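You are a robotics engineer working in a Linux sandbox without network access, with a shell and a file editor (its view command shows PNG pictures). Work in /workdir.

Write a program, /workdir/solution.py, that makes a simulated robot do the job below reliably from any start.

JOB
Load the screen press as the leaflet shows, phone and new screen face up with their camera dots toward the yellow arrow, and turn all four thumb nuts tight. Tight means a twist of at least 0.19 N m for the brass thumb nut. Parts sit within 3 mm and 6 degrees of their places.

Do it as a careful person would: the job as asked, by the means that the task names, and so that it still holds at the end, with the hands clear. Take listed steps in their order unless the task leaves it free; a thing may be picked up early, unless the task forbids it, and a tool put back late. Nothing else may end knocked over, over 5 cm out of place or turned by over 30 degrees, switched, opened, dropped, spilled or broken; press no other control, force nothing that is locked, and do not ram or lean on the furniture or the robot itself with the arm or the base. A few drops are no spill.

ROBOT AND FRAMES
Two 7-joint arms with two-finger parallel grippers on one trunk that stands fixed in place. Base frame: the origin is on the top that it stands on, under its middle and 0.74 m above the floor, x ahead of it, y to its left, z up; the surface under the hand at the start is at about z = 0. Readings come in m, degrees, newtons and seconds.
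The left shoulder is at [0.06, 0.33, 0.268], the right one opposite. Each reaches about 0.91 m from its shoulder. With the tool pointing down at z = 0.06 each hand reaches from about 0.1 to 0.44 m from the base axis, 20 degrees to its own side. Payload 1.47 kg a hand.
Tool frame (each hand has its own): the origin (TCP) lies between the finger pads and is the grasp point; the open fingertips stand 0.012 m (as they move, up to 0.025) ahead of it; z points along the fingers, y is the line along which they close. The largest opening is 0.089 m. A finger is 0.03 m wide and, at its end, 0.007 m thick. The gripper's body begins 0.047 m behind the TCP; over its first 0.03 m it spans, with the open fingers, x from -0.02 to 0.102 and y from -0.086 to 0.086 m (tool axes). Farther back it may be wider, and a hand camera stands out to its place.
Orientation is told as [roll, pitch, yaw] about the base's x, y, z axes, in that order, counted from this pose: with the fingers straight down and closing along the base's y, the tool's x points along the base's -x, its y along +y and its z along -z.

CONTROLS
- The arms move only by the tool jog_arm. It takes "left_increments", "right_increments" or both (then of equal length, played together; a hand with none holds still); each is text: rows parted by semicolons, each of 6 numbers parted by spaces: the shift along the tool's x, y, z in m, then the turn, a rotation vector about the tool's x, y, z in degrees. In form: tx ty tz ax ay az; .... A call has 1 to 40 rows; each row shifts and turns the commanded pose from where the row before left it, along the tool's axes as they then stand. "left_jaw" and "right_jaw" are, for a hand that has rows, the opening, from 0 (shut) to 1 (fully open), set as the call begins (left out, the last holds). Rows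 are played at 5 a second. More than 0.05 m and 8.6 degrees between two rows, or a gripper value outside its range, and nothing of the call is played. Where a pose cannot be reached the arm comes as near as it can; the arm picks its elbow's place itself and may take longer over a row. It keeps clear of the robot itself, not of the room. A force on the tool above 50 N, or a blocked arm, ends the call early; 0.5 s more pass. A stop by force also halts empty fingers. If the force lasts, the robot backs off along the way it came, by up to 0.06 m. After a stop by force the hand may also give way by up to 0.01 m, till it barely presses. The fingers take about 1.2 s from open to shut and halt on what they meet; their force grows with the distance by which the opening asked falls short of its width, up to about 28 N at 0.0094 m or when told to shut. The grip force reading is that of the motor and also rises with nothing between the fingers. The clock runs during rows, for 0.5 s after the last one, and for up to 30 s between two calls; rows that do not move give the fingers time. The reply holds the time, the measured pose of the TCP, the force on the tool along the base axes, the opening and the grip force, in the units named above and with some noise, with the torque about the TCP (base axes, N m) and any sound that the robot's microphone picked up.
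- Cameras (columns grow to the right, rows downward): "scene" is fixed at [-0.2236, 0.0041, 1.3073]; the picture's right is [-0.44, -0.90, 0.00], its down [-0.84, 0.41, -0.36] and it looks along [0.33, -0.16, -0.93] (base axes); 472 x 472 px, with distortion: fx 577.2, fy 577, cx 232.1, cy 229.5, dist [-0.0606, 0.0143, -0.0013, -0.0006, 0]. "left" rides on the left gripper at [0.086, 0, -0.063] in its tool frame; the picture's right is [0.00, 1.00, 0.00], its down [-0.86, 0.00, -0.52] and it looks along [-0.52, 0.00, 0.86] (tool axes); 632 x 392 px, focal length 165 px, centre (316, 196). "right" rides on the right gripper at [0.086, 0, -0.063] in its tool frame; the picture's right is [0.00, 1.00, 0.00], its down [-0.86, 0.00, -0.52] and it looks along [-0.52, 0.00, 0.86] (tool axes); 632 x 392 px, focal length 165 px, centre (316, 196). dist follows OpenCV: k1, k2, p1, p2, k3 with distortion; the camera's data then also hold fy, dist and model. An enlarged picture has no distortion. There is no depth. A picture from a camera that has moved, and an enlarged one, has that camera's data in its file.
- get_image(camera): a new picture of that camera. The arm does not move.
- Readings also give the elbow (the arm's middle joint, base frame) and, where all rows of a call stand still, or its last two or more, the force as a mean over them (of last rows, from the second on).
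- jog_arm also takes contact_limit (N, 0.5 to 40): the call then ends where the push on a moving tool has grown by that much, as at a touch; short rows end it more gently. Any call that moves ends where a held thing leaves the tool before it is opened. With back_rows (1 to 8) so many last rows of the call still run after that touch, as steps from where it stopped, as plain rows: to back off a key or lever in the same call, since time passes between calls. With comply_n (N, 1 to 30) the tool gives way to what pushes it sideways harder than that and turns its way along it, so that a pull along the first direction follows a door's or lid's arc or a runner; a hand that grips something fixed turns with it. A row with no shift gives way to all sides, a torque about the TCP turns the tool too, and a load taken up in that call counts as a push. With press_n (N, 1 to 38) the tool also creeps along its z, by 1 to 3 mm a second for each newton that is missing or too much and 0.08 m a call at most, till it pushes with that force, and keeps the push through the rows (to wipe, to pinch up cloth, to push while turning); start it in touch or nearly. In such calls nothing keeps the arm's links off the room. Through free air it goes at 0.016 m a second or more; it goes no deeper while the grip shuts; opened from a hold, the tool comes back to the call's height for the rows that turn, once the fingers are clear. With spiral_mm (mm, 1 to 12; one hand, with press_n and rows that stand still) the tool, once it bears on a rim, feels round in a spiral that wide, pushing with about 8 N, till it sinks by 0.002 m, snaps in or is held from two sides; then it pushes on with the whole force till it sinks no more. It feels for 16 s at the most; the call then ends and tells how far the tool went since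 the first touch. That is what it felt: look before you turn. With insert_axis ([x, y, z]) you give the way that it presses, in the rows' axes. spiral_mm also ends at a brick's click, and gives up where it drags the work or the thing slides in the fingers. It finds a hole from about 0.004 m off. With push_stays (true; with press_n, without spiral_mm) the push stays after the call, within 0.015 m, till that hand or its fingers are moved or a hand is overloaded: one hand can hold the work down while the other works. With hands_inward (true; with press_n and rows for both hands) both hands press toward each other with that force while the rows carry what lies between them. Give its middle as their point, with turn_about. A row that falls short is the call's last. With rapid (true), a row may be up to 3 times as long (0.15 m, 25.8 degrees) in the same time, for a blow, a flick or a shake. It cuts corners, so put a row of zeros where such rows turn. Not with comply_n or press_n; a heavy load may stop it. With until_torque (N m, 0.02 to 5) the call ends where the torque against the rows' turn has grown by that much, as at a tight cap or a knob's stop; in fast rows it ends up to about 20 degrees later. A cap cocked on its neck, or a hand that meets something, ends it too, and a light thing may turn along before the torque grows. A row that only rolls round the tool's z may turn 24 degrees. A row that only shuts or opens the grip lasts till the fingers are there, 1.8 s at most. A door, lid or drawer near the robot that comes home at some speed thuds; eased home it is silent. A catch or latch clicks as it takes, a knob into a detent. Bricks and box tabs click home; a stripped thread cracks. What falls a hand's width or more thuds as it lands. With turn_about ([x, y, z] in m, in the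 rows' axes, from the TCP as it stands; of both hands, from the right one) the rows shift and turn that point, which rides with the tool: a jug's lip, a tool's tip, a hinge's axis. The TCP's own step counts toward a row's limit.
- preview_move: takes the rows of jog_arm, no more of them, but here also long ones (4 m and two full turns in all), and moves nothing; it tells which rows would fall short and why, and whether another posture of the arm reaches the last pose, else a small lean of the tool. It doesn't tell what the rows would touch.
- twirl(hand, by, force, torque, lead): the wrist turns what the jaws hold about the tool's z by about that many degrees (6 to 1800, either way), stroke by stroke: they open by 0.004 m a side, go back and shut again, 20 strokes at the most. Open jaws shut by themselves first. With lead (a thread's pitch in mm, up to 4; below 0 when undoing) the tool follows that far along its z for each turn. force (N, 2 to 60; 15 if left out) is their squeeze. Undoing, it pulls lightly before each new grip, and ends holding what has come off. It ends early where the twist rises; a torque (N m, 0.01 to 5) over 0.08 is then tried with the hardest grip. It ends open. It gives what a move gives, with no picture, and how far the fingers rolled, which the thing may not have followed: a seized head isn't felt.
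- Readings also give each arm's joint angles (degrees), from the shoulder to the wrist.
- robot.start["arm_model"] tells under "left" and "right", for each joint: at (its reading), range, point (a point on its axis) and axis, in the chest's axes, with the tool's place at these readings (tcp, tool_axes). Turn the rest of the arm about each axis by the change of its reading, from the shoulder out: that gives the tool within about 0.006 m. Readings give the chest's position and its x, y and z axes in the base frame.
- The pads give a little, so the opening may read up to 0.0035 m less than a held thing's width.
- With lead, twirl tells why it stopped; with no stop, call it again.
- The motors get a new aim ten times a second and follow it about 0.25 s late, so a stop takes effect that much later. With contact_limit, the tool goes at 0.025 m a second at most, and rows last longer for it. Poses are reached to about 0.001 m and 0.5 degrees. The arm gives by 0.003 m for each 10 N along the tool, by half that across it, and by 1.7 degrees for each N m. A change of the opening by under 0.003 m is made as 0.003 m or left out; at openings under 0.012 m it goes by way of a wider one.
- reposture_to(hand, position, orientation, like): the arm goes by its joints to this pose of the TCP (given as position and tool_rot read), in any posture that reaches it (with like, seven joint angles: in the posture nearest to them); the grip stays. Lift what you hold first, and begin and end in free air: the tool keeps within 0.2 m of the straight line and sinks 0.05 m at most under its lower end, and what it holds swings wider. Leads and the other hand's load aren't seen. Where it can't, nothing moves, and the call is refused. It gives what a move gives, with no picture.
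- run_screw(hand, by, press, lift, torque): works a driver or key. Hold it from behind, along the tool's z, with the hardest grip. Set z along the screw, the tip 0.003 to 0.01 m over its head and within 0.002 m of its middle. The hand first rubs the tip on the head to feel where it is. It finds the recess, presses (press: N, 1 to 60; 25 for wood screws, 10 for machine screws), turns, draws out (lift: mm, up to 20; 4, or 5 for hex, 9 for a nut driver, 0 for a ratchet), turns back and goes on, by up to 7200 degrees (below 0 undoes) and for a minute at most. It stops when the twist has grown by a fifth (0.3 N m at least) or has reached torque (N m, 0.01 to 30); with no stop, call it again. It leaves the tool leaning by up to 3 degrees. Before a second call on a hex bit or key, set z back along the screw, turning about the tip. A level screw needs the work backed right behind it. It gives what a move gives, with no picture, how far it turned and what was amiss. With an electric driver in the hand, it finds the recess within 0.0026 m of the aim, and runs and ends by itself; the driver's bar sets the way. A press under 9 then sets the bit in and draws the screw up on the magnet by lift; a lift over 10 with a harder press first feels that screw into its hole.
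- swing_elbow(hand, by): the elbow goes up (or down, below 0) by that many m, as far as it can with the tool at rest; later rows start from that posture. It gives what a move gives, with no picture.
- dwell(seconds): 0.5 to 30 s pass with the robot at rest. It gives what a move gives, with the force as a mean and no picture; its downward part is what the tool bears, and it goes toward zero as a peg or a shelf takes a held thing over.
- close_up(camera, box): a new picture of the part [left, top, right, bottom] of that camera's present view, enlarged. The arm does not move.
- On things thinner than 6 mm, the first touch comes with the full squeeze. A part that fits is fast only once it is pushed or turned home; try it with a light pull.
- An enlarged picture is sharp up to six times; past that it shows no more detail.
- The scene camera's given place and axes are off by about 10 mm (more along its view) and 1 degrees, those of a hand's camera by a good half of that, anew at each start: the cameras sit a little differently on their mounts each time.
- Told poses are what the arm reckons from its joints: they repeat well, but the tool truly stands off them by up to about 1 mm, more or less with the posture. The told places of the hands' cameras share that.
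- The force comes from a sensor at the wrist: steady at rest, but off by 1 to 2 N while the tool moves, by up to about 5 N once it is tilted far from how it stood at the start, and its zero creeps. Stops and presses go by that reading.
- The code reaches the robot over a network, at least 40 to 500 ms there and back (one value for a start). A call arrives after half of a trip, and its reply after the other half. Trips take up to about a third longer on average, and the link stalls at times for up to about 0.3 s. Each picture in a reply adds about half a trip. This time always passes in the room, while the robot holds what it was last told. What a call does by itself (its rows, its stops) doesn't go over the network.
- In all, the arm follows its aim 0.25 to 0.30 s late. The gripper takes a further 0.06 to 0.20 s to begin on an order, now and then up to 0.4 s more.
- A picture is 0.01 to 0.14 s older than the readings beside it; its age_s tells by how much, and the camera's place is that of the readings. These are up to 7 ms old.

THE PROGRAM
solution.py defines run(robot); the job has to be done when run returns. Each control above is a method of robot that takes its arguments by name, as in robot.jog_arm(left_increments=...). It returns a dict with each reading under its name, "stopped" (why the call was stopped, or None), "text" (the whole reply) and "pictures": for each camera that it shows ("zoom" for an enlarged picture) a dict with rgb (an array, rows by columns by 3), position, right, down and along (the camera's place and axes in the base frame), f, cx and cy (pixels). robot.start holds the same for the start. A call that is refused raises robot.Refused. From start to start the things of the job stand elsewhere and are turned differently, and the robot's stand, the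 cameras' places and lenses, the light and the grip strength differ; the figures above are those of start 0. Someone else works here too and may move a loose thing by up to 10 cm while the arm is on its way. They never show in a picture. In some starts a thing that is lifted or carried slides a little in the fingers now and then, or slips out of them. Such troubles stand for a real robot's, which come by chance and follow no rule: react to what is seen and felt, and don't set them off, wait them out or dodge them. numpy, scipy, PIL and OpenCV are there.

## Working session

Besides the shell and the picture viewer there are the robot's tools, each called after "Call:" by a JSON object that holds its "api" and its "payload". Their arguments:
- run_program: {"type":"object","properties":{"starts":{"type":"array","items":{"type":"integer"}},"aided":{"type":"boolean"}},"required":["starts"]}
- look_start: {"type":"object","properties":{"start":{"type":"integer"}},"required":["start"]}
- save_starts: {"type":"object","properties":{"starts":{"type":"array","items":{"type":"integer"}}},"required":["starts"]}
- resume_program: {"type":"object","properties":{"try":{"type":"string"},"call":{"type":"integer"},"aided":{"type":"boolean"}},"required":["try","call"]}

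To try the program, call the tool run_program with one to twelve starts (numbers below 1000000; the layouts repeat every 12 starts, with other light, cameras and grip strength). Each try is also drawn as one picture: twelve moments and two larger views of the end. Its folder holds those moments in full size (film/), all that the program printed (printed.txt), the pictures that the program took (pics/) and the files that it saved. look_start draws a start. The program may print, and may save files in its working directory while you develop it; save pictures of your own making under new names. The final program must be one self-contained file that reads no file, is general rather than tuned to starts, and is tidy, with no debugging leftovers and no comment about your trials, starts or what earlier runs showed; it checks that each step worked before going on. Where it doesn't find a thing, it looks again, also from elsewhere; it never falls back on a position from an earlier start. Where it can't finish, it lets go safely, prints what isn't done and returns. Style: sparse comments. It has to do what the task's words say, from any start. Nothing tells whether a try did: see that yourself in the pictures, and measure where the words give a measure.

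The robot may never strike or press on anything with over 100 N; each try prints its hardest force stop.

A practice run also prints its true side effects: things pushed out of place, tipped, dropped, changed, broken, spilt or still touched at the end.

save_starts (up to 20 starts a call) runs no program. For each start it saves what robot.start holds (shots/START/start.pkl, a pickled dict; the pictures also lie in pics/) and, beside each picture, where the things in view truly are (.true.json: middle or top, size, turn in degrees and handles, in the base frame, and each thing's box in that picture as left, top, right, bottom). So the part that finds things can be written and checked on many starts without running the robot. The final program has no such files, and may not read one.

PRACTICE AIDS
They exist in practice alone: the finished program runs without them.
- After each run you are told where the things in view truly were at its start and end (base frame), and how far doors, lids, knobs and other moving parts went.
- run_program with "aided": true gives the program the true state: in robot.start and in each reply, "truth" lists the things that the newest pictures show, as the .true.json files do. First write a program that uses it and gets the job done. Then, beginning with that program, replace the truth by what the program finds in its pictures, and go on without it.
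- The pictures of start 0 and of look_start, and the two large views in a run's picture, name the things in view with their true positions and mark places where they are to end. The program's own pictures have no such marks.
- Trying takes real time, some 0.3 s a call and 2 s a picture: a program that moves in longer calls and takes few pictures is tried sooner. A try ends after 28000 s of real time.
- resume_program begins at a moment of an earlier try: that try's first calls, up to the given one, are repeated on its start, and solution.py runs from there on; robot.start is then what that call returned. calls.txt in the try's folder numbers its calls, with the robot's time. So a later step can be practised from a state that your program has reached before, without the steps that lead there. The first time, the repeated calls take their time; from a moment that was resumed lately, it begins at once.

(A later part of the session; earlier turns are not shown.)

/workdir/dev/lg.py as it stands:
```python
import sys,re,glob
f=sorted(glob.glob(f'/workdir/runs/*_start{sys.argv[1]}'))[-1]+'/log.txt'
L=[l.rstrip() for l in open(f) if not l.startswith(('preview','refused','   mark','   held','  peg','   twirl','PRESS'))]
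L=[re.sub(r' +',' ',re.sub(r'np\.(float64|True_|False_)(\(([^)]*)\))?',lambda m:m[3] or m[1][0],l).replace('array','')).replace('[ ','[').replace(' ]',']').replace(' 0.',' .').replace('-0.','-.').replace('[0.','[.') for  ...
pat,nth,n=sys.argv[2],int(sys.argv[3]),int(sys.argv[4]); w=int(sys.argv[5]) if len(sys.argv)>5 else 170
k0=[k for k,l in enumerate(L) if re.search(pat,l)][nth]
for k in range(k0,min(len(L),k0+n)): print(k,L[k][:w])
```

Call:
{"api": "run_program", "payload": {"starts": [232,244,225,226,227,228,229,230,231,233,234,235], "aided": true}}

```text
start 232: the program ran to its end; ended at 3489 s after 1563 calls; force stops 0; side effects: none; picture: runs/045_start232/film.png
truly, at the start (base frame, m): blue bed mat middle [0.192, -0.042, 0.015], turned -90.0 degrees; purple phone body middle [0.192, 0.048, 0.017], turned -90.0 degrees; new glass screen middle [0.195, -0.319, 0.014], turned -88.0 degrees; yellow cushion pad middle [0.198, -0.409, 0.015], turned -88.0 degrees; silver pressure plate middle [0.201, -0.499, 0.017], turned -88.0 degrees; red stop peg middle [0.355, -0.101, 0.016], turned 157.0 degrees; white spacer sleeve middle [0.001, -0.093, 0.012], turned 72.0 degrees; red stop peg middle [0.453, 0.07, 0.016], turned 65.0 degrees; white spacer sleeve middle [0.4, 0.111, 0.012], turned 138.0 degrees; red stop peg middle [0.377, -0.147, 0.016], turned -130.0 degrees; white spacer sleeve middle [0.23, 0.201, 0.012], turned -171.0 degrees; red stop peg middle [0.193, 0.211, 0.016], turned -45.0 degrees; white spacer sleeve middle [0.407, -0.127, 0.012], turned -102.0 degrees; green cross bar middle [0.32, -0.329, 0.017], turned -84.0 degrees; green cross bar middle [0.362, -0.324, 0.017], turned -84.0 degrees; orange job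 token middle [0.14, 0.151, 0.016], turned -80.0 degrees
truly, at the end (base frame, m): blue bed mat middle [0.231, -0.172, 0.018], turned -90.0 degrees; purple phone body middle [0.232, -0.172, 0.023], turned -91.0 degrees; new glass screen middle [0.232, -0.171, 0.028], turned -91.0 degrees; yellow cushion pad middle [0.231, -0.173, 0.031], turned -90.0 degrees; silver pressure plate middle [0.231, -0.173, 0.037], turned 89.0 degrees; red stop peg middle [0.205, -0.206, 0.022], turned 153.0 degrees; white spacer sleeve middle [0.277, -0.222, 0.028], turned -171.0 degrees; red stop peg middle [0.258, -0.138, 0.022], turned 31.0 degrees; white spacer sleeve middle [0.187, -0.123, 0.028], turned 94.0 degrees; red stop peg middle [0.165, -0.19, 0.022], turned -104.0 degrees; white spacer sleeve middle [0.277, -0.123, 0.028], turned 28.0 degrees; white spacer sleeve middle [0.187, -0.221, 0.028], turned 106.0 degrees; green cross bar middle [0.187, -0.173, 0.045], turned -90.0 degrees; green cross bar middle [0.276, -0.173, 0.045], turned -90.0 degrees; orange job token middle [0.152, -0.13, 0.019], turned 41.0 degrees; brass thumb nut middle [0.186, -0.221, 0.055], turned 94.0 degrees
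Counter({'forced drop': 4, 'stopped in row 6 (left hand): the held thi': 1, 'the fingers meet something beside the new ': 1, 'the hand meets something above the new scr': 1, 'the white sleeve has moved': 1, 'stopped in row 3 (left hand): the held thi': 1, 'stopped in row 10 (left hand): the held th': 1})

start 244: the program ran to its end; ended at 2765 s after 1402 calls; force stops 0; side effects: none; picture: runs/045_start244/film.png
truly, at the start (base frame, m): blue bed mat middle [0.192, -0.042, 0.015], turned -90.0 degrees; purple phone body middle [0.192, 0.048, 0.017], turned -90.0 degrees; new glass screen middle [0.195, -0.319, 0.014], turned -88.0 degrees; yellow cushion pad middle [0.198, -0.409, 0.015], turned -88.0 degrees; silver pressure plate middle [0.201, -0.498, 0.017], turned -88.0 degrees; red stop peg middle [0.355, -0.1, 0.016], turned 157.0 degrees; white spacer sleeve middle [0.001, -0.093, 0.012], turned 72.0 degrees; red stop peg middle [0.453, 0.07, 0.016], turned 65.0 degrees; white spacer sleeve middle [0.4, 0.111, 0.012], turned 138.0 degrees; red stop peg middle [0.377, -0.147, 0.016], turned -130.0 degrees; white spacer sleeve middle [0.23, 0.201, 0.012], turned -171.0 degrees; red stop peg middle [0.193, 0.211, 0.016], turned -45.0 degrees; white spacer sleeve middle [0.408, -0.127, 0.012], turned -102.0 degrees; green cross bar middle [0.32, -0.329, 0.017], turned -84.0 degrees; green cross bar middle [0.362, -0.324, 0.017], turned -84.0 degrees; orange job token middle [0.14, 0.151, 0.016], turned -80.0 degrees
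truly, at the end (base frame, m): blue bed mat middle [0.231, -0.172, 0.018], turned -90.0 degrees; purple phone body middle [0.232, -0.172, 0.023], turned -90.0 degrees; new glass screen middle [0.231, -0.171, 0.028], turned -90.0 degrees; yellow cushion pad middle [0.232, -0.172, 0.031], turned -90.0 degrees; silver pressure plate middle [0.232, -0.172, 0.037], turned -90.0 degrees; red stop peg middle [0.206, -0.206, 0.022], turned 152.0 degrees; white spacer sleeve middle [0.276, -0.221, 0.028], turned 111.0 degrees; red stop peg middle [0.258, -0.138, 0.022], turned 106.0 degrees; white spacer sleeve middle [0.187, -0.123, 0.028], turned 2.0 degrees; red stop peg middle [0.165, -0.19, 0.022], turned -104.0 degrees; white spacer sleeve middle [0.277, -0.123, 0.028], turned 27.0 degrees; white spacer sleeve middle [0.186, -0.221, 0.028], turned 90.0 degrees; green cross bar middle [0.186, -0.172, 0.045], turned -90.0 degrees; green cross bar middle [0.277, -0.172, 0.045], turned -90.0 degrees; orange job token middle [0.152, -0.131, 0.019], turned 150.0 degrees; brass thumb nut middle [0.187, -0.221, 0.055], turned 90.0 degrees
Counter({'forced drop': 5})

start 225: the program ran to its end; ended at 2909 s after 1586 calls; force stops 0; side effects: none; picture: runs/045_start225/film.png
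truly, at the start (base frame, m): blue bed mat middle [0.192, -0.042, 0.015], turned -90.0 degrees; purple phone body middle [0.192, 0.048, 0.017], turned -90.0 degrees; new glass screen middle [0.192, -0.302, 0.014], turned -90.0 degrees; yellow cushion pad middle [0.192, -0.392, 0.015], turned -90.0 degrees; silver pressure plate middle [0.192, -0.482, 0.017], turned -90.0 degrees; red stop peg middle [0.379, -0.145, 0.016], turned -96.0 degrees; white spacer sleeve middle [0.399, -0.049, 0.017], turned 103.0 degrees; red stop peg middle [0.284, 0.137, 0.016], turned 170.0 degrees; white spacer sleeve middle [0.408, -0.181, 0.012], turned -119.0 degrees; red stop peg middle [0.367, -0.112, 0.016], turned 49.0 degrees; white spacer sleeve middle [0.028, -0.139, 0.012], turned -2.0 degrees; white spacer sleeve middle [0.057, -0.193, 0.012], turned -172.0 degrees; green cross bar middle [0.305, -0.324, 0.017], turned -85.0 degrees; green cross bar middle [0.346, -0.32, 0.017], turned -85.0 degrees; orange job token middle [0.226, 0.181, 0.016], turned -92.0 degrees; brass thumb nut middle [0.463, -0.414, 0.007], turned -146.0 degrees
truly, at the end (base frame, m): blue bed mat middle [0.232, -0.172, 0.018], turned -90.0 degrees; purple phone body middle [0.231, -0.171, 0.023], turned -91.0 degrees; new glass screen middle [0.232, -0.174, 0.028], turned -91.0 degrees; yellow cushion pad middle [0.233, -0.172, 0.031], turned -90.0 degrees; silver pressure plate middle [0.233, -0.172, 0.037], turned 90.0 degrees; red stop peg middle [0.165, -0.19, 0.022], turned -78.0 degrees; white spacer sleeve middle [0.277, -0.124, 0.028], turned 56.0 degrees; red stop peg middle [0.258, -0.138, 0.022], turned 82.0 degrees; white spacer sleeve middle [0.277, -0.221, 0.028], turned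 156.0 degrees; red stop peg middle [0.206, -0.206, 0.022], turned -56.0 degrees; white spacer sleeve middle [0.187, -0.123, 0.028], turned -48.0 degrees; white spacer sleeve middle [0.187, -0.221, 0.028], turned -62.0 degrees; green cross bar middle [0.187, -0.172, 0.045], turned -90.0 degrees; green cross bar middle [0.278, -0.172, 0.045], turned -90.0 degrees; orange job token middle [0.152, -0.13, 0.019], turned -57.0 degrees; brass thumb nut middle [0.187, -0.221, 0.055], turned -169.0 degrees
Counter({'forced drop': 3, 'stopped in row 3 (right hand): the held th': 1, 'stopped in row 5 (right hand): the held th': 1})

start 226: the program ran to its end; ended at 2965 s after 1451 calls; force stops 0; side effects: none; picture: runs/045_start226/film.png
truly, at the start (base frame, m): blue bed mat middle [0.195, -0.041, 0.015], turned -91.0 degrees; purple phone body middle [0.198, 0.049, 0.017], turned -91.0 degrees; new glass screen middle [0.195, -0.294, 0.014], turned -92.0 degrees; yellow cushion pad middle [0.192, -0.384, 0.015], turned -92.0 degrees; silver pressure plate middle [0.188, -0.474, 0.017], turned -92.0 degrees; white spacer sleeve middle [0.099, -0.069, 0.012], turned 10.0 degrees; red stop peg middle [0.297, 0.224, 0.016], turned -61.0 degrees; white spacer sleeve middle [0.041, 0.109, 0.012], turned -167.0 degrees; red stop peg middle [0.331, 0.119, 0.016], turned 155.0 degrees; white spacer sleeve middle [0.405, 0.085, 0.012], turned 166.0 degrees; green cross bar middle [0.303, -0.337, 0.017], turned -90.0 degrees; green cross bar middle [0.345, -0.337, 0.017], turned -90.0 degrees; orange job token middle [0.295, 0.174, 0.016], turned -78.0 degrees; brass thumb nut middle [0.398, -0.523, 0.007], turned 166.0 degrees; brass thumb nut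 middle [0.294, -0.576, 0.007], turned 69.0 degrees; brass thumb nut middle [0.364, -0.178, 0.007], turned 84.0 degrees
truly, at the end (base frame, m): blue bed mat middle [0.231, -0.172, 0.018], turned -90.0 degrees; purple phone body middle [0.231, -0.172, 0.023], turned -90.0 degrees; new glass screen middle [0.232, -0.171, 0.028], turned -90.0 degrees; yellow cushion pad middle [0.233, -0.171, 0.031], turned -90.0 degrees; silver pressure plate middle [0.232, -0.172, 0.037], turned -90.0 degrees; red stop peg middle [0.206, -0.206, 0.022], turned 119.0 degrees; white spacer sleeve middle [0.187, -0.221, 0.028], turned 170.0 degrees; red stop peg middle [0.299, -0.154, 0.022], turned -97.0 degrees; white spacer sleeve middle [0.187, -0.122, 0.028], turned 135.0 degrees; red stop peg middle [0.258, -0.138, 0.022], turned -164.0 degrees; red stop peg middle [0.165, -0.19, 0.022], turned 131.0 degrees; white spacer sleeve middle [0.277, -0.221, 0.028], turned -136.0 degrees; green cross bar middle [0.278, -0.172, 0.045], turned -90.0 degrees; green cross bar middle [0.188, -0.171, 0.045], turned -90.0 degrees; orange job token middle [0.151, -0.13, 0.019], turned -88.0 degrees; brass thumb nut middle [0.187, -0.123, 0.055], turned -139.0 degrees
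Counter({'stopped in row 6 (left hand): the held thi': 1, 'forced drop': 1, 'stopped in row 15 (right hand): the held t': 1, 'stopped in row 6 (right hand): the held th': 1, 'the white sleeve is not where it was': 1, 'the thumb nut has moved': 1})

start 227: the program ran to its end; ended at 2803 s after 1439 calls; force stops 0; side effects: none; picture: runs/045_start227/film.png
truly, at the start (base frame, m): blue bed mat middle [0.177, -0.055, 0.015], turned -90.0 degrees; purple phone body middle [0.177, 0.035, 0.017], turned -90.0 degrees; new glass screen middle [0.192, -0.302, 0.014], turned -90.0 degrees; yellow cushion pad middle [0.192, -0.392, 0.015], turned -90.0 degrees; silver pressure plate middle [0.192, -0.482, 0.017], turned -90.0 degrees; red stop peg middle [0.396, -0.201, 0.016], turned -71.0 degrees; white spacer sleeve middle [0.368, -0.135, 0.012], turned -15.0 degrees; red stop peg middle [0.401, 0.182, 0.016], turned 76.0 degrees; white spacer sleeve middle [0.271, 0.162, 0.012], turned -125.0 degrees; white spacer sleeve middle [0.219, 0.148, 0.012], turned -3.0 degrees; red stop peg middle [0.396, -0.01, 0.016], turned 108.0 degrees; white spacer sleeve middle [0.366, -0.199, 0.012], turned 76.0 degrees; green cross bar middle [0.35, -0.328, 0.017], turned -89.0 degrees; green cross bar middle [0.392, -0.327, 0.017], turned -89.0 degrees; orange job token middle [0.124, 0.167, 0.016], turned -76.0 degrees; brass thumb nut middle [0.081, -0.146, 0.007], turned 148.0 degrees
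truly, at the end (base frame, m): blue bed mat middle [0.231, -0.172, 0.018], turned -90.0 degrees; purple phone body middle [0.231, -0.171, 0.023], turned -90.0 degrees; new glass screen middle [0.232, -0.17, 0.028], turned -90.0 degrees; yellow cushion pad middle [0.232, -0.171, 0.031], turned 90.0 degrees; silver pressure plate middle [0.232, -0.171, 0.037], turned 90.0 degrees; red stop peg middle [0.164, -0.189, 0.022], turned -50.0 degrees; white spacer sleeve middle [0.276, -0.221, 0.028], turned 156.0 degrees; red stop peg middle [0.298, -0.154, 0.022], turned 30.0 degrees; white spacer sleeve middle [0.277, -0.123, 0.028], turned -100.0 degrees; red stop peg middle [0.258, -0.138, 0.022], turned -154.0 degrees; white spacer sleeve middle [0.186, -0.122, 0.028], turned -30.0 degrees; red stop peg middle [0.205, -0.205, 0.022], turned -152.0 degrees; white spacer sleeve middle [0.187, -0.22, 0.028], turned -132.0 degrees; green cross bar middle [0.186, -0.171, 0.045], turned -90.0 degrees; green cross bar middle [0.276, -0.171, 0.045], turned -90.0 degrees; orange job token middle [0.151, -0.13, 0.019], turned -77.0 degrees
Counter({'forced drop': 4, 'the fingers meet something beside the thum': 2, 'the white sleeve has moved': 1, 'the fingers do not close on the thumb nut': 1})

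start 228: the program ran to its end; ended at 2346 s after 1082 calls; force stops 0; side effects: none; picture: runs/045_start228/film.png
truly, at the start (base frame, m): blue bed mat middle [0.158, -0.048, 0.015], turned -97.0 degrees; purple phone body middle [0.169, 0.041, 0.017], turned -97.0 degrees; new glass screen middle [0.204, -0.288, 0.014], turned -88.0 degrees; yellow cushion pad middle [0.207, -0.378, 0.015], turned -88.0 degrees; silver pressure plate middle [0.209, -0.468, 0.017], turned -88.0 degrees; white spacer sleeve middle [0.41, 0.131, 0.012], turned -44.0 degrees; red stop peg middle [0.35, 0.111, 0.016], turned 143.0 degrees; white spacer sleeve middle [0.367, -0.12, 0.012], turned -63.0 degrees; red stop peg middle [0.41, 0.028, 0.016], turned -141.0 degrees; white spacer sleeve middle [0.397, -0.194, 0.012], turned 171.0 degrees; white spacer sleeve middle [0.284, 0.131, 0.012], turned 174.0 degrees; green cross bar middle [0.311, -0.332, 0.017], turned -90.0 degrees; green cross bar middle [0.353, -0.332, 0.017], turned -90.0 degrees; orange job token middle [0.187, 0.144, 0.016], turned -82.0 degrees; brass thumb nut middle [0.484, -0.336, 0.007], turned 79.0 degrees; brass thumb nut middle [0.312, -0.469, 0.013], turned 44.0 degrees
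truly, at the end (base frame, m): blue bed mat middle [0.232, -0.172, 0.018], turned -90.0 degrees; purple phone body middle [0.233, -0.171, 0.023], turned -90.0 degrees; new glass screen middle [0.233, -0.171, 0.028], turned -90.0 degrees; yellow cushion pad middle [0.231, -0.172, 0.031], turned -90.0 degrees; silver pressure plate middle [0.231, -0.172, 0.037], turned -90.0 degrees; white spacer sleeve middle [0.187, -0.122, 0.028], turned -89.0 degrees; red stop peg middle [0.258, -0.138, 0.022], turned 17.0 degrees; white spacer sleeve middle [0.276, -0.221, 0.028], turned 106.0 degrees; red stop peg middle [0.206, -0.206, 0.022], turned -56.0 degrees; white spacer sleeve middle [0.187, -0.221, 0.028], turned 1.0 degrees; red stop peg middle [0.165, -0.19, 0.022], turned -150.0 degrees; white spacer sleeve middle [0.276, -0.123, 0.028], turned 58.0 degrees; green cross bar middle [0.277, -0.172, 0.045], turned -90.0 degrees; green cross bar middle [0.187, -0.171, 0.045], turned -90.0 degrees; orange job token middle [0.152, -0.13, 0.019], turned -77.0 degrees; brass thumb nut middle [0.187, -0.221, 0.055], turned -52.0 degrees
Counter({'forced drop': 1})

start 229: the program ran to its end; ended at 2308 s after 1189 calls; force stops 0; side effects: none; picture: runs/045_start229/film.png
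truly, at the start (base frame, m): blue bed mat middle [0.18, -0.038, 0.015], turned -77.0 degrees; purple phone body middle [0.16, 0.05, 0.017], turned -77.0 degrees; new glass screen middle [0.191, -0.292, 0.014], turned -89.0 degrees; yellow cushion pad middle [0.192, -0.382, 0.015], turned -89.0 degrees; silver pressure plate middle [0.193, -0.472, 0.017], turned -89.0 degrees; red stop peg middle [0.287, 0.178, 0.016], turned 96.0 degrees; white spacer sleeve middle [0.399, 0.088, 0.012], turned 40.0 degrees; red stop peg middle [0.367, -0.127, 0.016], turned -165.0 degrees; white spacer sleeve middle [0.231, 0.165, 0.012], turned 122.0 degrees; red stop peg middle [0.304, 0.118, 0.016], turned 75.0 degrees; white spacer sleeve middle [0.334, 0.153, 0.012], turned -42.0 degrees; red stop peg middle [0.409, -0.086, 0.016], turned 143.0 degrees; white spacer sleeve middle [0.387, -0.187, 0.012], turned -34.0 degrees; green cross bar middle [0.298, -0.343, 0.017], turned -91.0 degrees; green cross bar middle [0.34, -0.343, 0.017], turned -91.0 degrees; orange job token middle [0.146, 0.139, 0.016], turned -92.0 degrees
truly, at the end (base frame, m): blue bed mat middle [0.231, -0.171, 0.018], turned -90.0 degrees; purple phone body middle [0.233, -0.172, 0.023], turned -91.0 degrees; new glass screen middle [0.234, -0.171, 0.028], turned -91.0 degrees; yellow cushion pad middle [0.234, -0.172, 0.031], turned -91.0 degrees; silver pressure plate middle [0.234, -0.173, 0.037], turned -91.0 degrees; red stop peg middle [0.3, -0.154, 0.022], turned 69.0 degrees; white spacer sleeve middle [0.276, -0.221, 0.028], turned 67.0 degrees; red stop peg middle [0.164, -0.189, 0.022], turned -146.0 degrees; white spacer sleeve middle [0.277, -0.123, 0.028], turned 9.0 degrees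; red stop peg middle [0.258, -0.138, 0.022], turned 116.0 degrees; white spacer sleeve middle [0.187, -0.122, 0.028], turned -89.0 degrees; red stop peg middle [0.205, -0.205, 0.022], turned 137.0 degrees; white spacer sleeve middle [0.186, -0.22, 0.028], turned 155.0 degrees; green cross bar middle [0.276, -0.172, 0.045], turned -91.0 degrees; green cross bar middle [0.187, -0.171, 0.045], turned -90.0 degrees; orange job token middle [0.152, -0.129, 0.019], turned -75.0 degrees
Counter({'the phone does not go in': 1, 'stopped in row 6 (right hand): the held th': 1})

start 230: the program ran to its end; ended at 2657 s after 1256 calls; force stops 0; side effects: none; picture: runs/045_start230/film.png
truly, at the start (base frame, m): blue bed mat middle [0.192, -0.042, 0.015], turned -90.0 degrees; purple phone body middle [0.192, 0.048, 0.017], turned -90.0 degrees; new glass screen middle [0.196, -0.318, 0.014], turned -91.0 degrees; yellow cushion pad middle [0.194, -0.408, 0.015], turned -91.0 degrees; silver pressure plate middle [0.192, -0.498, 0.017], turned -91.0 degrees; white spacer sleeve middle [0.197, 0.182, 0.012], turned -122.0 degrees; white spacer sleeve middle [0.143, 0.258, 0.012], turned -56.0 degrees; red stop peg middle [0.437, 0.121, 0.016], turned 4.0 degrees; white spacer sleeve middle [0.406, 0.068, 0.012], turned 43.0 degrees; white spacer sleeve middle [0.375, -0.219, 0.012], turned -68.0 degrees; green cross bar middle [0.31, -0.321, 0.017], turned -94.0 degrees; green cross bar middle [0.351, -0.324, 0.017], turned -94.0 degrees; orange job token middle [0.082, 0.068, 0.016], turned -107.0 degrees; brass thumb nut middle [0.437, -0.381, 0.007], turned 83.0 degrees; brass thumb nut middle [0.323, -0.437, 0.012], turned 121.0 degrees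; brass thumb nut middle [0.126, -0.576, 0.007], turned -119.0 degrees
truly, at the end (base frame, m): blue bed mat middle [0.232, -0.172, 0.018], turned -91.0 degrees; purple phone body middle [0.231, -0.172, 0.023], turned -90.0 degrees; new glass screen middle [0.232, -0.171, 0.028], turned -90.0 degrees; yellow cushion pad middle [0.231, -0.171, 0.031], turned -90.0 degrees; silver pressure plate middle [0.231, -0.171, 0.037], turned -90.0 degrees; white spacer sleeve middle [0.186, -0.123, 0.028], turned 132.0 degrees; red stop peg middle [0.165, -0.19, 0.022], turned 49.0 degrees; white spacer sleeve middle [0.277, -0.221, 0.028], turned 159.0 degrees; red stop peg middle [0.206, -0.206, 0.022], turned -37.0 degrees; white spacer sleeve middle [0.187, -0.221, 0.028], turned 138.0 degrees; green cross bar middle [0.278, -0.173, 0.045], turned -90.0 degrees; green cross bar middle [0.188, -0.172, 0.045], turned -90.0 degrees; orange job token middle [0.152, -0.13, 0.019], turned -147.0 degrees; brass thumb nut middle [0.187, -0.123, 0.055], turned 121.0 degrees; brass thumb nut middle [0.277, -0.123, 0.055], turned 161.0 degrees; brass thumb nut middle [0.277, -0.221, 0.055], turned 127.0 degrees
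Counter({'forced drop': 4, 'stopped in row 6 (right hand): the held th': 1, 'the left arm fell short': 1})

start 231: the program ran to its end; ended at 2606 s after 1207 calls; force stops 0; side effects: none; picture: runs/045_start231/film.png
truly, at the start (base frame, m): blue bed mat middle [0.149, -0.043, 0.015], turned -99.0 degrees; purple phone body middle [0.164, 0.046, 0.017], turned -99.0 degrees; new glass screen middle [0.185, -0.286, 0.014], turned -90.0 degrees; yellow cushion pad middle [0.185, -0.376, 0.015], turned -90.0 degrees; silver pressure plate middle [0.186, -0.466, 0.017], turned -90.0 degrees; red stop peg middle [0.397, -0.095, 0.016], turned -47.0 degrees; white spacer sleeve middle [0.436, 0.146, 0.012], turned 135.0 degrees; red stop peg middle [0.401, -0.257, 0.016], turned 118.0 degrees; white spacer sleeve middle [0.271, -0.058, 0.012], turned -147.0 degrees; red stop peg middle [0.415, 0.008, 0.016], turned -9.0 degrees; white spacer sleeve middle [0.314, 0.219, 0.012], turned 121.0 degrees; red stop peg middle [0.402, 0.06, 0.016], turned -92.0 degrees; white spacer sleeve middle [0.4, -0.148, 0.012], turned -17.0 degrees; green cross bar middle [0.296, -0.334, 0.017], turned -86.0 degrees; green cross bar middle [0.337, -0.331, 0.017], turned -86.0 degrees; orange job token middle [0.343, 0.159, 0.016], turned -80.0 degrees
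truly, at the end (base frame, m): blue bed mat middle [0.23, -0.173, 0.018], turned -91.0 degrees; silver pressure plate middle [0.231, -0.173, 0.037], turned -92.0 degrees; red stop peg middle [0.205, -0.206, 0.022], turned -24.0 degrees; white spacer sleeve middle [0.186, -0.124, 0.028], turned 84.0 degrees; red stop peg middle [0.164, -0.19, 0.022], turned 161.0 degrees; red stop peg middle [0.258, -0.14, 0.022], turned -15.0 degrees; red stop peg middle [0.298, -0.155, 0.022], turned -117.0 degrees; white spacer sleeve middle [0.186, -0.221, 0.028], turned 176.0 degrees; green cross bar middle [0.186, -0.173, 0.045], turned -90.0 degrees; green cross bar middle [0.276, -0.174, 0.045], turned -90.0 degrees; orange job token middle [0.151, -0.131, 0.019], turned -90.0 degrees; brass thumb nut middle [0.277, -0.124, 0.055], turned 109.0 degrees; brass thumb nut middle [0.187, -0.123, 0.055], turned -153.0 degrees; brass thumb nut middle [0.186, -0.221, 0.055], turned 81.0 degrees; brass thumb nut middle [0.276, -0.222, 0.055], turned -167.0 degrees; clamp rest middle [0.321, -0.392, 0.007], turned -86.0 degrees
Counter({'forced drop': 2, 'the phone does not go in': 1})

start 233: the program ran to its end; ended at 3210 s after 1330 calls; force stops 0; side effects: none; picture: runs/045_start233/film.png
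truly, at the start (base frame, m): blue bed mat middle [0.194, -0.057, 0.015], turned -88.0 degrees; purple phone body middle [0.191, 0.033, 0.017], turned -88.0 degrees; new glass screen middle [0.192, -0.302, 0.014], turned -90.0 degrees; yellow cushion pad middle [0.192, -0.392, 0.015], turned -90.0 degrees; silver pressure plate middle [0.192, -0.482, 0.017], turned -90.0 degrees; white spacer sleeve middle [0.391, -0.243, 0.012], turned 28.0 degrees; red stop peg middle [0.369, -0.142, 0.016], turned 75.0 degrees; white spacer sleeve middle [0.088, 0.098, 0.012], turned 96.0 degrees; red stop peg middle [0.355, -0.211, 0.016], turned -55.0 degrees; white spacer sleeve middle [0.339, 0.095, 0.017], turned 125.0 degrees; red stop peg middle [0.306, -0.078, 0.016], turned 171.0 degrees; white spacer sleeve middle [0.41, -0.29, 0.012], turned -179.0 degrees; green cross bar middle [0.311, -0.332, 0.017], turned -90.0 degrees; green cross bar middle [0.353, -0.332, 0.017], turned -90.0 degrees; orange job token middle [0.29, 0.165, 0.016], turned -98.0 degrees; brass thumb nut middle [0.304, -0.584, 0.007], turned -133.0 degrees
truly, at the end (base frame, m): blue bed mat middle [0.232, -0.172, 0.018], turned -90.0 degrees; purple phone body middle [0.232, -0.171, 0.023], turned -90.0 degrees; new glass screen middle [0.231, -0.171, 0.028], turned -90.0 degrees; yellow cushion pad middle [0.23, -0.172, 0.031], turned -90.0 degrees; silver pressure plate middle [0.232, -0.171, 0.037], turned 90.0 degrees; red stop peg middle [0.206, -0.206, 0.022], turned 8.0 degrees; white spacer sleeve middle [0.277, -0.221, 0.028], turned -146.0 degrees; red stop peg middle [0.258, -0.138, 0.022], turned -12.0 degrees; white spacer sleeve middle [0.277, -0.122, 0.028], turned 59.0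 degrees; red stop peg middle [0.165, -0.19, 0.022], turned -27.0 degrees; white spacer sleeve middle [0.186, -0.123, 0.028], turned 85.0 degrees; white spacer sleeve middle [0.187, -0.221, 0.028], turned 2.0 degrees; green cross bar middle [0.278, -0.173, 0.045], turned -90.0 degrees; green cross bar middle [0.186, -0.172, 0.045], turned -90.0 degrees; orange job token middle [0.152, -0.131, 0.019], turned -108.0 degrees; brass thumb nut middle [0.277, -0.123, 0.055], turned -151.0 degrees
Counter({'forced drop': 3, 'the cross bar does not go in': 1, 'the thumb nut has moved': 1})

start 234: the program ran to its end; ended at 3139 s after 1565 calls; force stops 0; side effects: none; picture: runs/045_start234/film.png
truly, at the start (base frame, m): blue bed mat middle [0.13, -0.029, 0.015], turned -95.0 degrees; purple phone body middle [0.137, 0.061, 0.017], turned -95.0 degrees; new glass screen middle [0.188, -0.299, 0.014], turned -88.0 degrees; yellow cushion pad middle [0.192, -0.389, 0.015], turned -88.0 degrees; silver pressure plate middle [0.196, -0.479, 0.017], turned -88.0 degrees; red stop peg middle [0.418, -0.008, 0.016], turned -38.0 degrees; white spacer sleeve middle [0.239, -0.008, 0.012], turned 97.0 degrees; red stop peg middle [0.422, -0.04, 0.016], turned 74.0 degrees; white spacer sleeve middle [0.405, 0.09, 0.012], turned 79.0 degrees; red stop peg middle [0.416, -0.251, 0.016], turned 66.0 degrees; white spacer sleeve middle [0.423, -0.317, 0.012], turned 174.0 degrees; red stop peg middle [0.408, -0.104, 0.016], turned -17.0 degrees; white spacer sleeve middle [0.134, 0.153, 0.012], turned 119.0 degrees; green cross bar middle [0.312, -0.363, 0.017], turned -85.0 degrees; green cross bar middle [0.353, -0.36, 0.017], turned -85.0 degrees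; orange job token middle [0.252, 0.124, 0.016], turned -108.0 degrees
truly, at the end (base frame, m): blue bed mat middle [0.231, -0.172, 0.018], turned -90.0 degrees; purple phone body middle [0.231, -0.173, 0.023], turned -90.0 degrees; yellow cushion pad middle [0.233, -0.172, 0.031], turned -90.0 degrees; silver pressure plate middle [0.233, -0.173, 0.037], turned 90.0 degrees; white spacer sleeve middle [0.276, -0.221, 0.028], turned -133.0 degrees; white spacer sleeve middle [0.277, -0.123, 0.028], turned -78.0 degrees; red stop peg middle [0.165, -0.19, 0.022], turned 116.0 degrees; white spacer sleeve middle [0.187, -0.222, 0.028], turned 3.0 degrees; red stop peg middle [0.206, -0.206, 0.022], turned 27.0 degrees; white spacer sleeve middle [0.187, -0.123, 0.028], turned -116.0 degrees; green cross bar middle [0.188, -0.172, 0.045], turned -90.0 degrees; green cross bar middle [0.277, -0.172, 0.045], turned -90.0 degrees; orange job token middle [0.153, -0.13, 0.019], turned 166.0 degrees; brass thumb nut middle [0.277, -0.221, 0.055], turned 88.0 degrees; brass thumb nut middle [0.187, -0.221, 0.055], turned 126.0 degrees; brass thumb nut middle [0.187, -0.123, 0.055], turned -142.0 degrees
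Counter({'forced drop': 4, 'stopped in row 6 (right hand): the held th': 2, 'stopped in row 4 (right hand): the held th': 1, 'the white sleeve has moved': 1, 'stopped in row 14 (left hand): the held th': 1, 'the fingers do not close on the cross bar': 1})

start 235: the program ran to its end; ended at 2782 s after 1242 calls; force stops 0; side effects: none; picture: runs/045_start235/film.png
truly, at the start (base frame, m): blue bed mat middle [0.192, -0.042, 0.015], turned -90.0 degrees; purple phone body middle [0.192, 0.048, 0.017], turned -90.0 degrees; new glass screen middle [0.192, -0.302, 0.014], turned -90.0 degrees; yellow cushion pad middle [0.192, -0.392, 0.015], turned -90.0 degrees; silver pressure plate middle [0.192, -0.482, 0.017], turned -90.0 degrees; red stop peg middle [0.285, 0.121, 0.016], turned 177.0 degrees; white spacer sleeve middle [0.387, -0.215, 0.012], turned 132.0 degrees; red stop peg middle [0.207, 0.215, 0.016], turned 124.0 degrees; red stop peg middle [0.085, -0.226, 0.016], turned 0.0 degrees; white spacer sleeve middle [0.234, 0.117, 0.012], turned 165.0 degrees; red stop peg middle [0.071, 0.11, 0.016], turned -13.0 degrees; white spacer sleeve middle [0.412, 0.011, 0.012], turned 8.0 degrees; green cross bar middle [0.352, -0.326, 0.017], turned -104.0 degrees; green cross bar middle [0.393, -0.336, 0.017], turned -104.0 degrees; orange job token middle [0.279, 0.185, 0.016], turned -122.0 degrees; brass thumb nut middle [0.024, -0.197, 0.007], turned -19.0 degrees
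truly, at the end (base frame, m): blue bed mat middle [0.232, -0.173, 0.018], turned -90.0 degrees; purple phone body middle [0.231, -0.172, 0.023], turned -90.0 degrees; new glass screen middle [0.232, -0.171, 0.028], turned -90.0 degrees; yellow cushion pad middle [0.232, -0.17, 0.031], turned -90.0 degrees; silver pressure plate middle [0.232, -0.171, 0.037], turned -90.0 degrees; red stop peg middle [0.257, -0.138, 0.022], turned 65.0 degrees; white spacer sleeve middle [0.186, -0.22, 0.028], turned -23.0 degrees; white spacer sleeve middle [0.277, -0.123, 0.028], turned -170.0 degrees; red stop peg middle [0.165, -0.19, 0.022], turned -56.0 degrees; white spacer sleeve middle [0.187, -0.123, 0.028], turned 130.0 degrees; red stop peg middle [0.205, -0.205, 0.022], turned 99.0 degrees; white spacer sleeve middle [0.276, -0.221, 0.028], turned 135.0 degrees; green cross bar middle [0.276, -0.172, 0.045], turned -90.0 degrees; green cross bar middle [0.186, -0.171, 0.045], turned -90.0 degrees; orange job token middle [0.151, -0.129, 0.019], turned -165.0 degrees; brass thumb nut middle [0.277, -0.123, 0.055], turned -107.0 degrees
Counter({'forced flip': 1, 'the white sleeve is not where it was': 1})
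```

```bash
cd /workdir; python dev/lg.py 229 '^phone' 0 32 170; echo; python dev/lg.py 231 '^phone' 0 40 170
```

```text
38 phone [.161 .049 .016] [. . 1.] .94 try 1 call 275
39  seen left [.1604 .0495 .0167] [-.4 .2 .6] .92 2 1
40  near [13. -. .] [-.3 . .] .95 [-.1 -. .1] .92 [172. 86. -97. 156. 82. 89. 28.]
41  lower True [-. -.3 17.2] [-.2 . -.]
42  lower True [. .5 17.] [. .1 .]
43  lower True [-.5 -.4 16.1] [.2 -.3 1.]
44 TROUBLE the phone does not go in
45  aside left [.182 -.038 .017] [. . 1.] [13. -. -.] [-.6 -. 13.8] [-.3 -1. -.6] call 347
46 over phone [.182 -.038 .017] 3 call 381 [(([.1824, -.0393, .017]), ([., ., 1.]), .92, True, '')]
47  truth [([.181, -.039, .017], 0)]
48  check bed mat [.3 1.2 -.] .1 .87 True
49 AUDIT 4 []
50 phone [.182 -.039 .017] [. . 1.] .92 try 1 call 399
51  seen left [.1825 -.0392 .0174] [.1 .1 .3] .88 2 1
52  near [12. . -.] [-.3 .5 -.2] .92 [-.1 .2 -.1] .87 [32. 5. 39. 146. -6. 31. 88.]
53  lower True [-.5 .3 .6] [.4 .4 1.2]
54  seated 0 [41. 31. 32. 113. -24. 42. 87.]
55  check phone [.2 .7 .1] .4 .9 True
56 new screen [.192 -.293 .013] [. . 1.] .92 try 1 call 442
57  seen right [.1921 -.2927 .0137] [.4 -.2 .3] .86 2 1
58  near [. . .] [-. -.3 -.3] .87 [-. -.1 -.3] .85 [100. -41. -60. 173. 126. -45. -89.]
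59  lower True [-.3 .4 .3] [-. . -1.1]
60  seated 0 [147. -23. -91. 151. 138. -36. -88.]
61  check new screen [.3 -.7 -.2] .3 .86 True
62 cushion pad [.194 -.382 .015] [. . 1.] .76 try 1 call 481
63  seen right [.1937 -.3838 .0153] [.1 -1.7 .1] .74 2 1
64  near [1. . -.] [.1 .4 -.1] .74 [. .2 -.1] .72 [73. -62. -69. 175. 113. -64. -113.]
65  lower True [.7 .3 -.4] [-.1 .1 -.]
66  seated 0 [155. -12. -105. 148. 158. -31. -111.]
67  check cushion pad [-.1 -.5 .1] .2 .78 True
68 pressure plate [.194 -.473 .016] [. . 1.] .92 try 1 call 521
69  seen right [.1941 -.4727 .0168] [.2 . .9] .88 2 1

38 phone [.164 .046 .016] [. . 1.] .94 try 1 call 271
39  seen left [.1641 .0452 .0172] [-.2 -.4 .9] .92 2 1
40  near [-9. -. -.] [.1 .2 .2] .88 [-. .1 .] .88 [171. 83. -97. 155. 80. 86. 7.]
41  lower True [.1 -.4 24.] [.2 .2 -.3]
42  lower True [-.3 -.1 22.7] [-. .1 .3]
43  lower True [-.1 -.2 22.6] [-.2 -.1 -.]
44 TROUBLE the phone does not go in
45  aside left [.15 -.044 .017] [. . 1.] [-9. -. .] [-.3 -.8 19.3] [-.4 -.2 -.8] call 341
46 over phone [.15 -.044 .017] 3 call 378 [(([.1481, -.0461, .0172]), ([., ., 1.]), .88, True, '')]
47  truth [([.148, -.045, .017], 0)]
48  check bed mat [-.7 -.2 -.2] .2 .82 True
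49 AUDIT 4 []
50 phone [.148 -.046 .017] [. . 1.] .88 try 1 call 396
51  seen left [.1491 -.0452 .017] [1. .8 -.2] .92 2 1
52  near [-11. -. .] [. . .5] .93 [-. -. .2] .91 [33. 4. 43. 146. -6. 31. 70.]
53  lower True [.4 . .2] [-. .3 1.5]
54  seated 0 [41. 32. 32. 113. -24. 42. 88.]
55  check phone [.9 -.2 .3] .2 .84 True
56 new screen [.185 -.287 .014] [. . 1.] .92 try 1 call 443
57  seen right [.1845 -.2863 .0145] [-.3 .5 .5] .83 2 1
58  near [1. . .] [-.1 .5 -.5] .9 [.1 .2 .1] .81 [101. -41. -57. 174. 128. -44. -87.]
59  lower True [.5 -.2 .5] [-.6 .4 1.3]
60  seated 0 [148. -22. -93. 150. 140. -35. -90.]
61  check new screen [.5 -.9 -.2] .3 .9 True
62 cushion pad [.186 -.377 .016] [. . 1.] .78 try 1 call 480
63  seen right [.1854 -.377 .0155] [-.5 -.1 -.5] .84 2 1
64  near [. . .] [-. .3 -.1] .85 [-. .1 -.] .82 [56. -35. -54. 172. 134. -40. -135.]
65  lower True [.3 .1 .8] [-.4 . -.1]
66  seated 0 [153. -12. -102. 148. 157. -32. -110.]
67  check cushion pad [.2 -.9 .3] .2 .78 True
68 pressure plate [.186 -.467 .017] [. . 1.] .93 try 1 call 516
69  seen right [.1853 -.4672 .0172] [-.3 -.1 .1] .89 2 1
70  near [-180. -. -.] [.1 .1 .4] .91 [. .1 .2] .89 [26. -15. -63. 158. 154. -32. -14.]
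71  lower True [.7 -.2 .9] [-.1 -. -.1]
72  seated -180 [151. -11. -101. 147. 160. -32. 67.]
73  check pressure plate [.3 -.7 .3] .1 .95 True
74 white sleeve [.4 -.149 .011] [. . 1.] .73 try 1 call 554
75  seen right [.4004 -.1498 .0125] [-.1 -1.3 1.2] .95 2 1
76  near [-120. -. -.] [.1 .2 .] .81 [-. . .2] .9 [158. -52. -106. 117. 120. -62. 22.]
77  lower True [.1 -.1 47.3] [.1 .2 .2]
```

```bash
cd /workdir; grep -n -B22 -A8 'bar does not go in' runs/045_start233/log.txt | sed -E 's/ +/ /g' | cut -c1-170; echo; grep -n -B7 -A5 'arm fell short' runs/045_start230/log.txt | sed -E 's/ +/ /g' | cut -c1-220
```

```text
178-search cross bar [ 0.277 -0.169 0.125] 3 call 764 [(array([ 0.3574, -0.1659, 0.0017]), array([0., 0., 1.]), np.float64(0.83), True, ''), (array([ 0.1868, -0.1691, 0.0
179- truth [([0.356, -0.168, 0.004], 180), ([0.186, -0.172, 0.045], 0)]
180-over cross bar [ 0.357 -0.166 0.002] 3 call 773 [(array([ 0.3571, -0.1663, 0.0035]), array([ 0. , -0.02, 1. ]), np.float64(0.68), True, '')]
181- truth [([0.356, -0.168, 0.004], 180)]
182-cross bar [ 0.357 -0.166 0.004] [ 0. -0.02 1. ] 0.68 try 1 call 773
183- take right [-78. 1. 0.] [-36. 0. 23.1] 0.018 0.0307 False [141. -56. -96. 134. 113. -62. -15.]
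184- held [ 3.9 0.9 -2.4] [-0. 1.5 -0.4] 0.74 0.0179
185- held [-4.3 1.2 3.4] [ 0. -0.5 0. ] 0.82 0.0179
186-SLID 8.2 0.002
187- mark 1 [0. 0.] 0.84
188- lower True [-0. 0.1 22.2] [ 0. -0.1 -0. ]
189- spiral [-2.1 -5.4 21.1] [-0.2 -0.5 7.1] 
190- held [1.8 1. 4.5] [ 0. -2.1 0. ] 0.79 0.0179
191-SLID 2.1 0.002
192- mark 1 [0.4 0. ] 0.83
193- lower True [ 0.3 -0.5 21.1] [ 0. -0.2 0.9]
194- spiral [ 5.3 -2.6 21.2] [-0.5 -0.7 7.1] 
195- held [-2.2 1.1 3.9] [0. 2.7 0. ] 0.72 0.0179
196-SLID 6.1 0.002
197- mark 1 [0.4 0.4] 0.84
198- lower True [ 0.5 0.3 21.2] [0.2 0.1 0.8]
199- spiral [ 5.4 -2.8 21.1] [-0.4 -0.8 7.2] 
200:TROUBLE the cross bar does not go in
201- aside right [ 0.313 -0.331 0.017] [0. 0. 1.] [-90. 0. 0.] [ 0.3 -0.8 -1.3] [-0.3 -0.7 -0.2] call 839
202-over cross bar [ 0.313 -0.331 0.017] 3 call 850 [(array([ 0.3136, -0.3481, 0.017 ]), array([0., 0., 1.]), np.float64(0.6), True, '')]
203- truth [([0.313, -0.349, 0.017], 180)]
204-PRESS [ 0.2328 -0.1702 0.016 ] 0.1 0.97 2
205- peg [(167, 4), (-60, 3), (6, 0), (68, 4)]
206- peg [(164, 1), (-75, 4), (12, 0), (82, 0)]
207- peg [(-168, 0), (-98, 0), (-15, 1), (104, 4)]
208- peg [(-175, 0), (-112, 4), (-12, 4), (119, 4)]

186- check white sleeve [-0.5 -0.1 0.1] 0.1 0.66 False
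187- check white sleeve [-0.6 0.3 -0.4] 0.6 0.7 True
188-white sleeve [0.144 0.259 0.011] [0. 0. 1.] 0.91 try 1 call 724
189- seen left [0.1432 0.2585 0.012 ] [-0.4 -0.4 0.6] 0.94 2 1
190-preview left [ 5. -60. 56. 164. 28. 87. 29.] 4 [0.146 0.258 0.04 ] 0 left hand would fall short: row 4 (row 4: the arm would meet the robot's body; short by 0.025 m and 0.0 degrees; another posture of the arm reaches
191-preview left [ 5. -60. 56. 164. 28. 87. 29.] 6 [0.146 0.258 0.04 ] 0 left hand would fall short: row 6 (row 6: the arm would meet the robot's body; short by 0.024 m and 0.0 degrees; another posture of the arm reaches
192-preview left [ 5. -60. 56. 164. 28. 87. 29.] 6 [0.146 0.258 0.04 ] 0 left hand would fall short: row 6 (row 6: the arm would meet the robot's body; short by 0.02 m and 0.0 degrees; another posture of the arm reaches 
193:TROUBLE the left arm fell short
194-white sleeve [0.143 0.258 0.012] [0. 0. 1.] 0.94 try 2 call 741
195- seen left [0.1433 0.2584 0.0119] [ 0.1 -0.1 -0.1] 0.88 2 1
196- near [-75. 27. 7.] [-0.2 0.2 0.3] 0.95 [ 0. -0. 0.3] 0.84 [ 36. -37. 27. 177. 7. 64. -25.]
197- aside left [0.3 0.2 0.012] [-0. -0. 1.] [-60. 24. 14.] [ 0.5 -0.6 -0.2] [-0.1 0.3 1.4] call 767
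198-over white sleeve [0.3 0.2 0.012] 3 call 778 [(array([0.3011, 0.1988, 0.0125]), array([0., 0., 1.]), np.float64(0.74), True, '')]
```

```bash
cd /workdir && cat build.sh && wc -l src/*.py && ls old runs | tail -70
```

```text
#!/bin/bash
cd /workdir
if [ "$1" = final ]; then cat src/[a-z]_*.py | grep -v '#DEV' | sed -E 's/^    (.*)  #DEDENT$/\1/' > solution.py
else cat src/[a-z]_*.py src/dev.py $1 > solution.py; fi
python -m py_compile solution.py && wc -l solution.py
   420 src/a_motion.py
    95 src/b_camera.py
   318 src/c_parts.py
   308 src/d_find.py
    53 src/dev.py
  1042 src/e_job.py
  2236 total
036_start77
036_start78
036_start79
036_start80
036_start81
036_start82
037_start83
037_start84
037_start85
037_start86
037_start87
037_start88
037_start89
037_start90
037_start91
037_start92
037_start93
037_start94
038_start83
039_start200
039_start201
039_start202
039_start203
039_start204
039_start205
039_start206
039_start207
039_start208
039_start209
039_start210
039_start211
040_start212
040_start213
040_start214
040_start215
040_start216
040_start217
040_start218
040_start219
040_start220
040_start221
040_start222
040_start223
041_start213
042_start213
043_start222
044_start100
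044_start101
044_start102
044_start103
044_start105
044_start106
044_start107
044_start108
044_start109
044_start112
044_start124
044_start136
045_start225
045_start226
045_start227
045_start228
045_start229
045_start230
045_start231
045_start232
045_start233
045_start234
045_start235
045_start244
```

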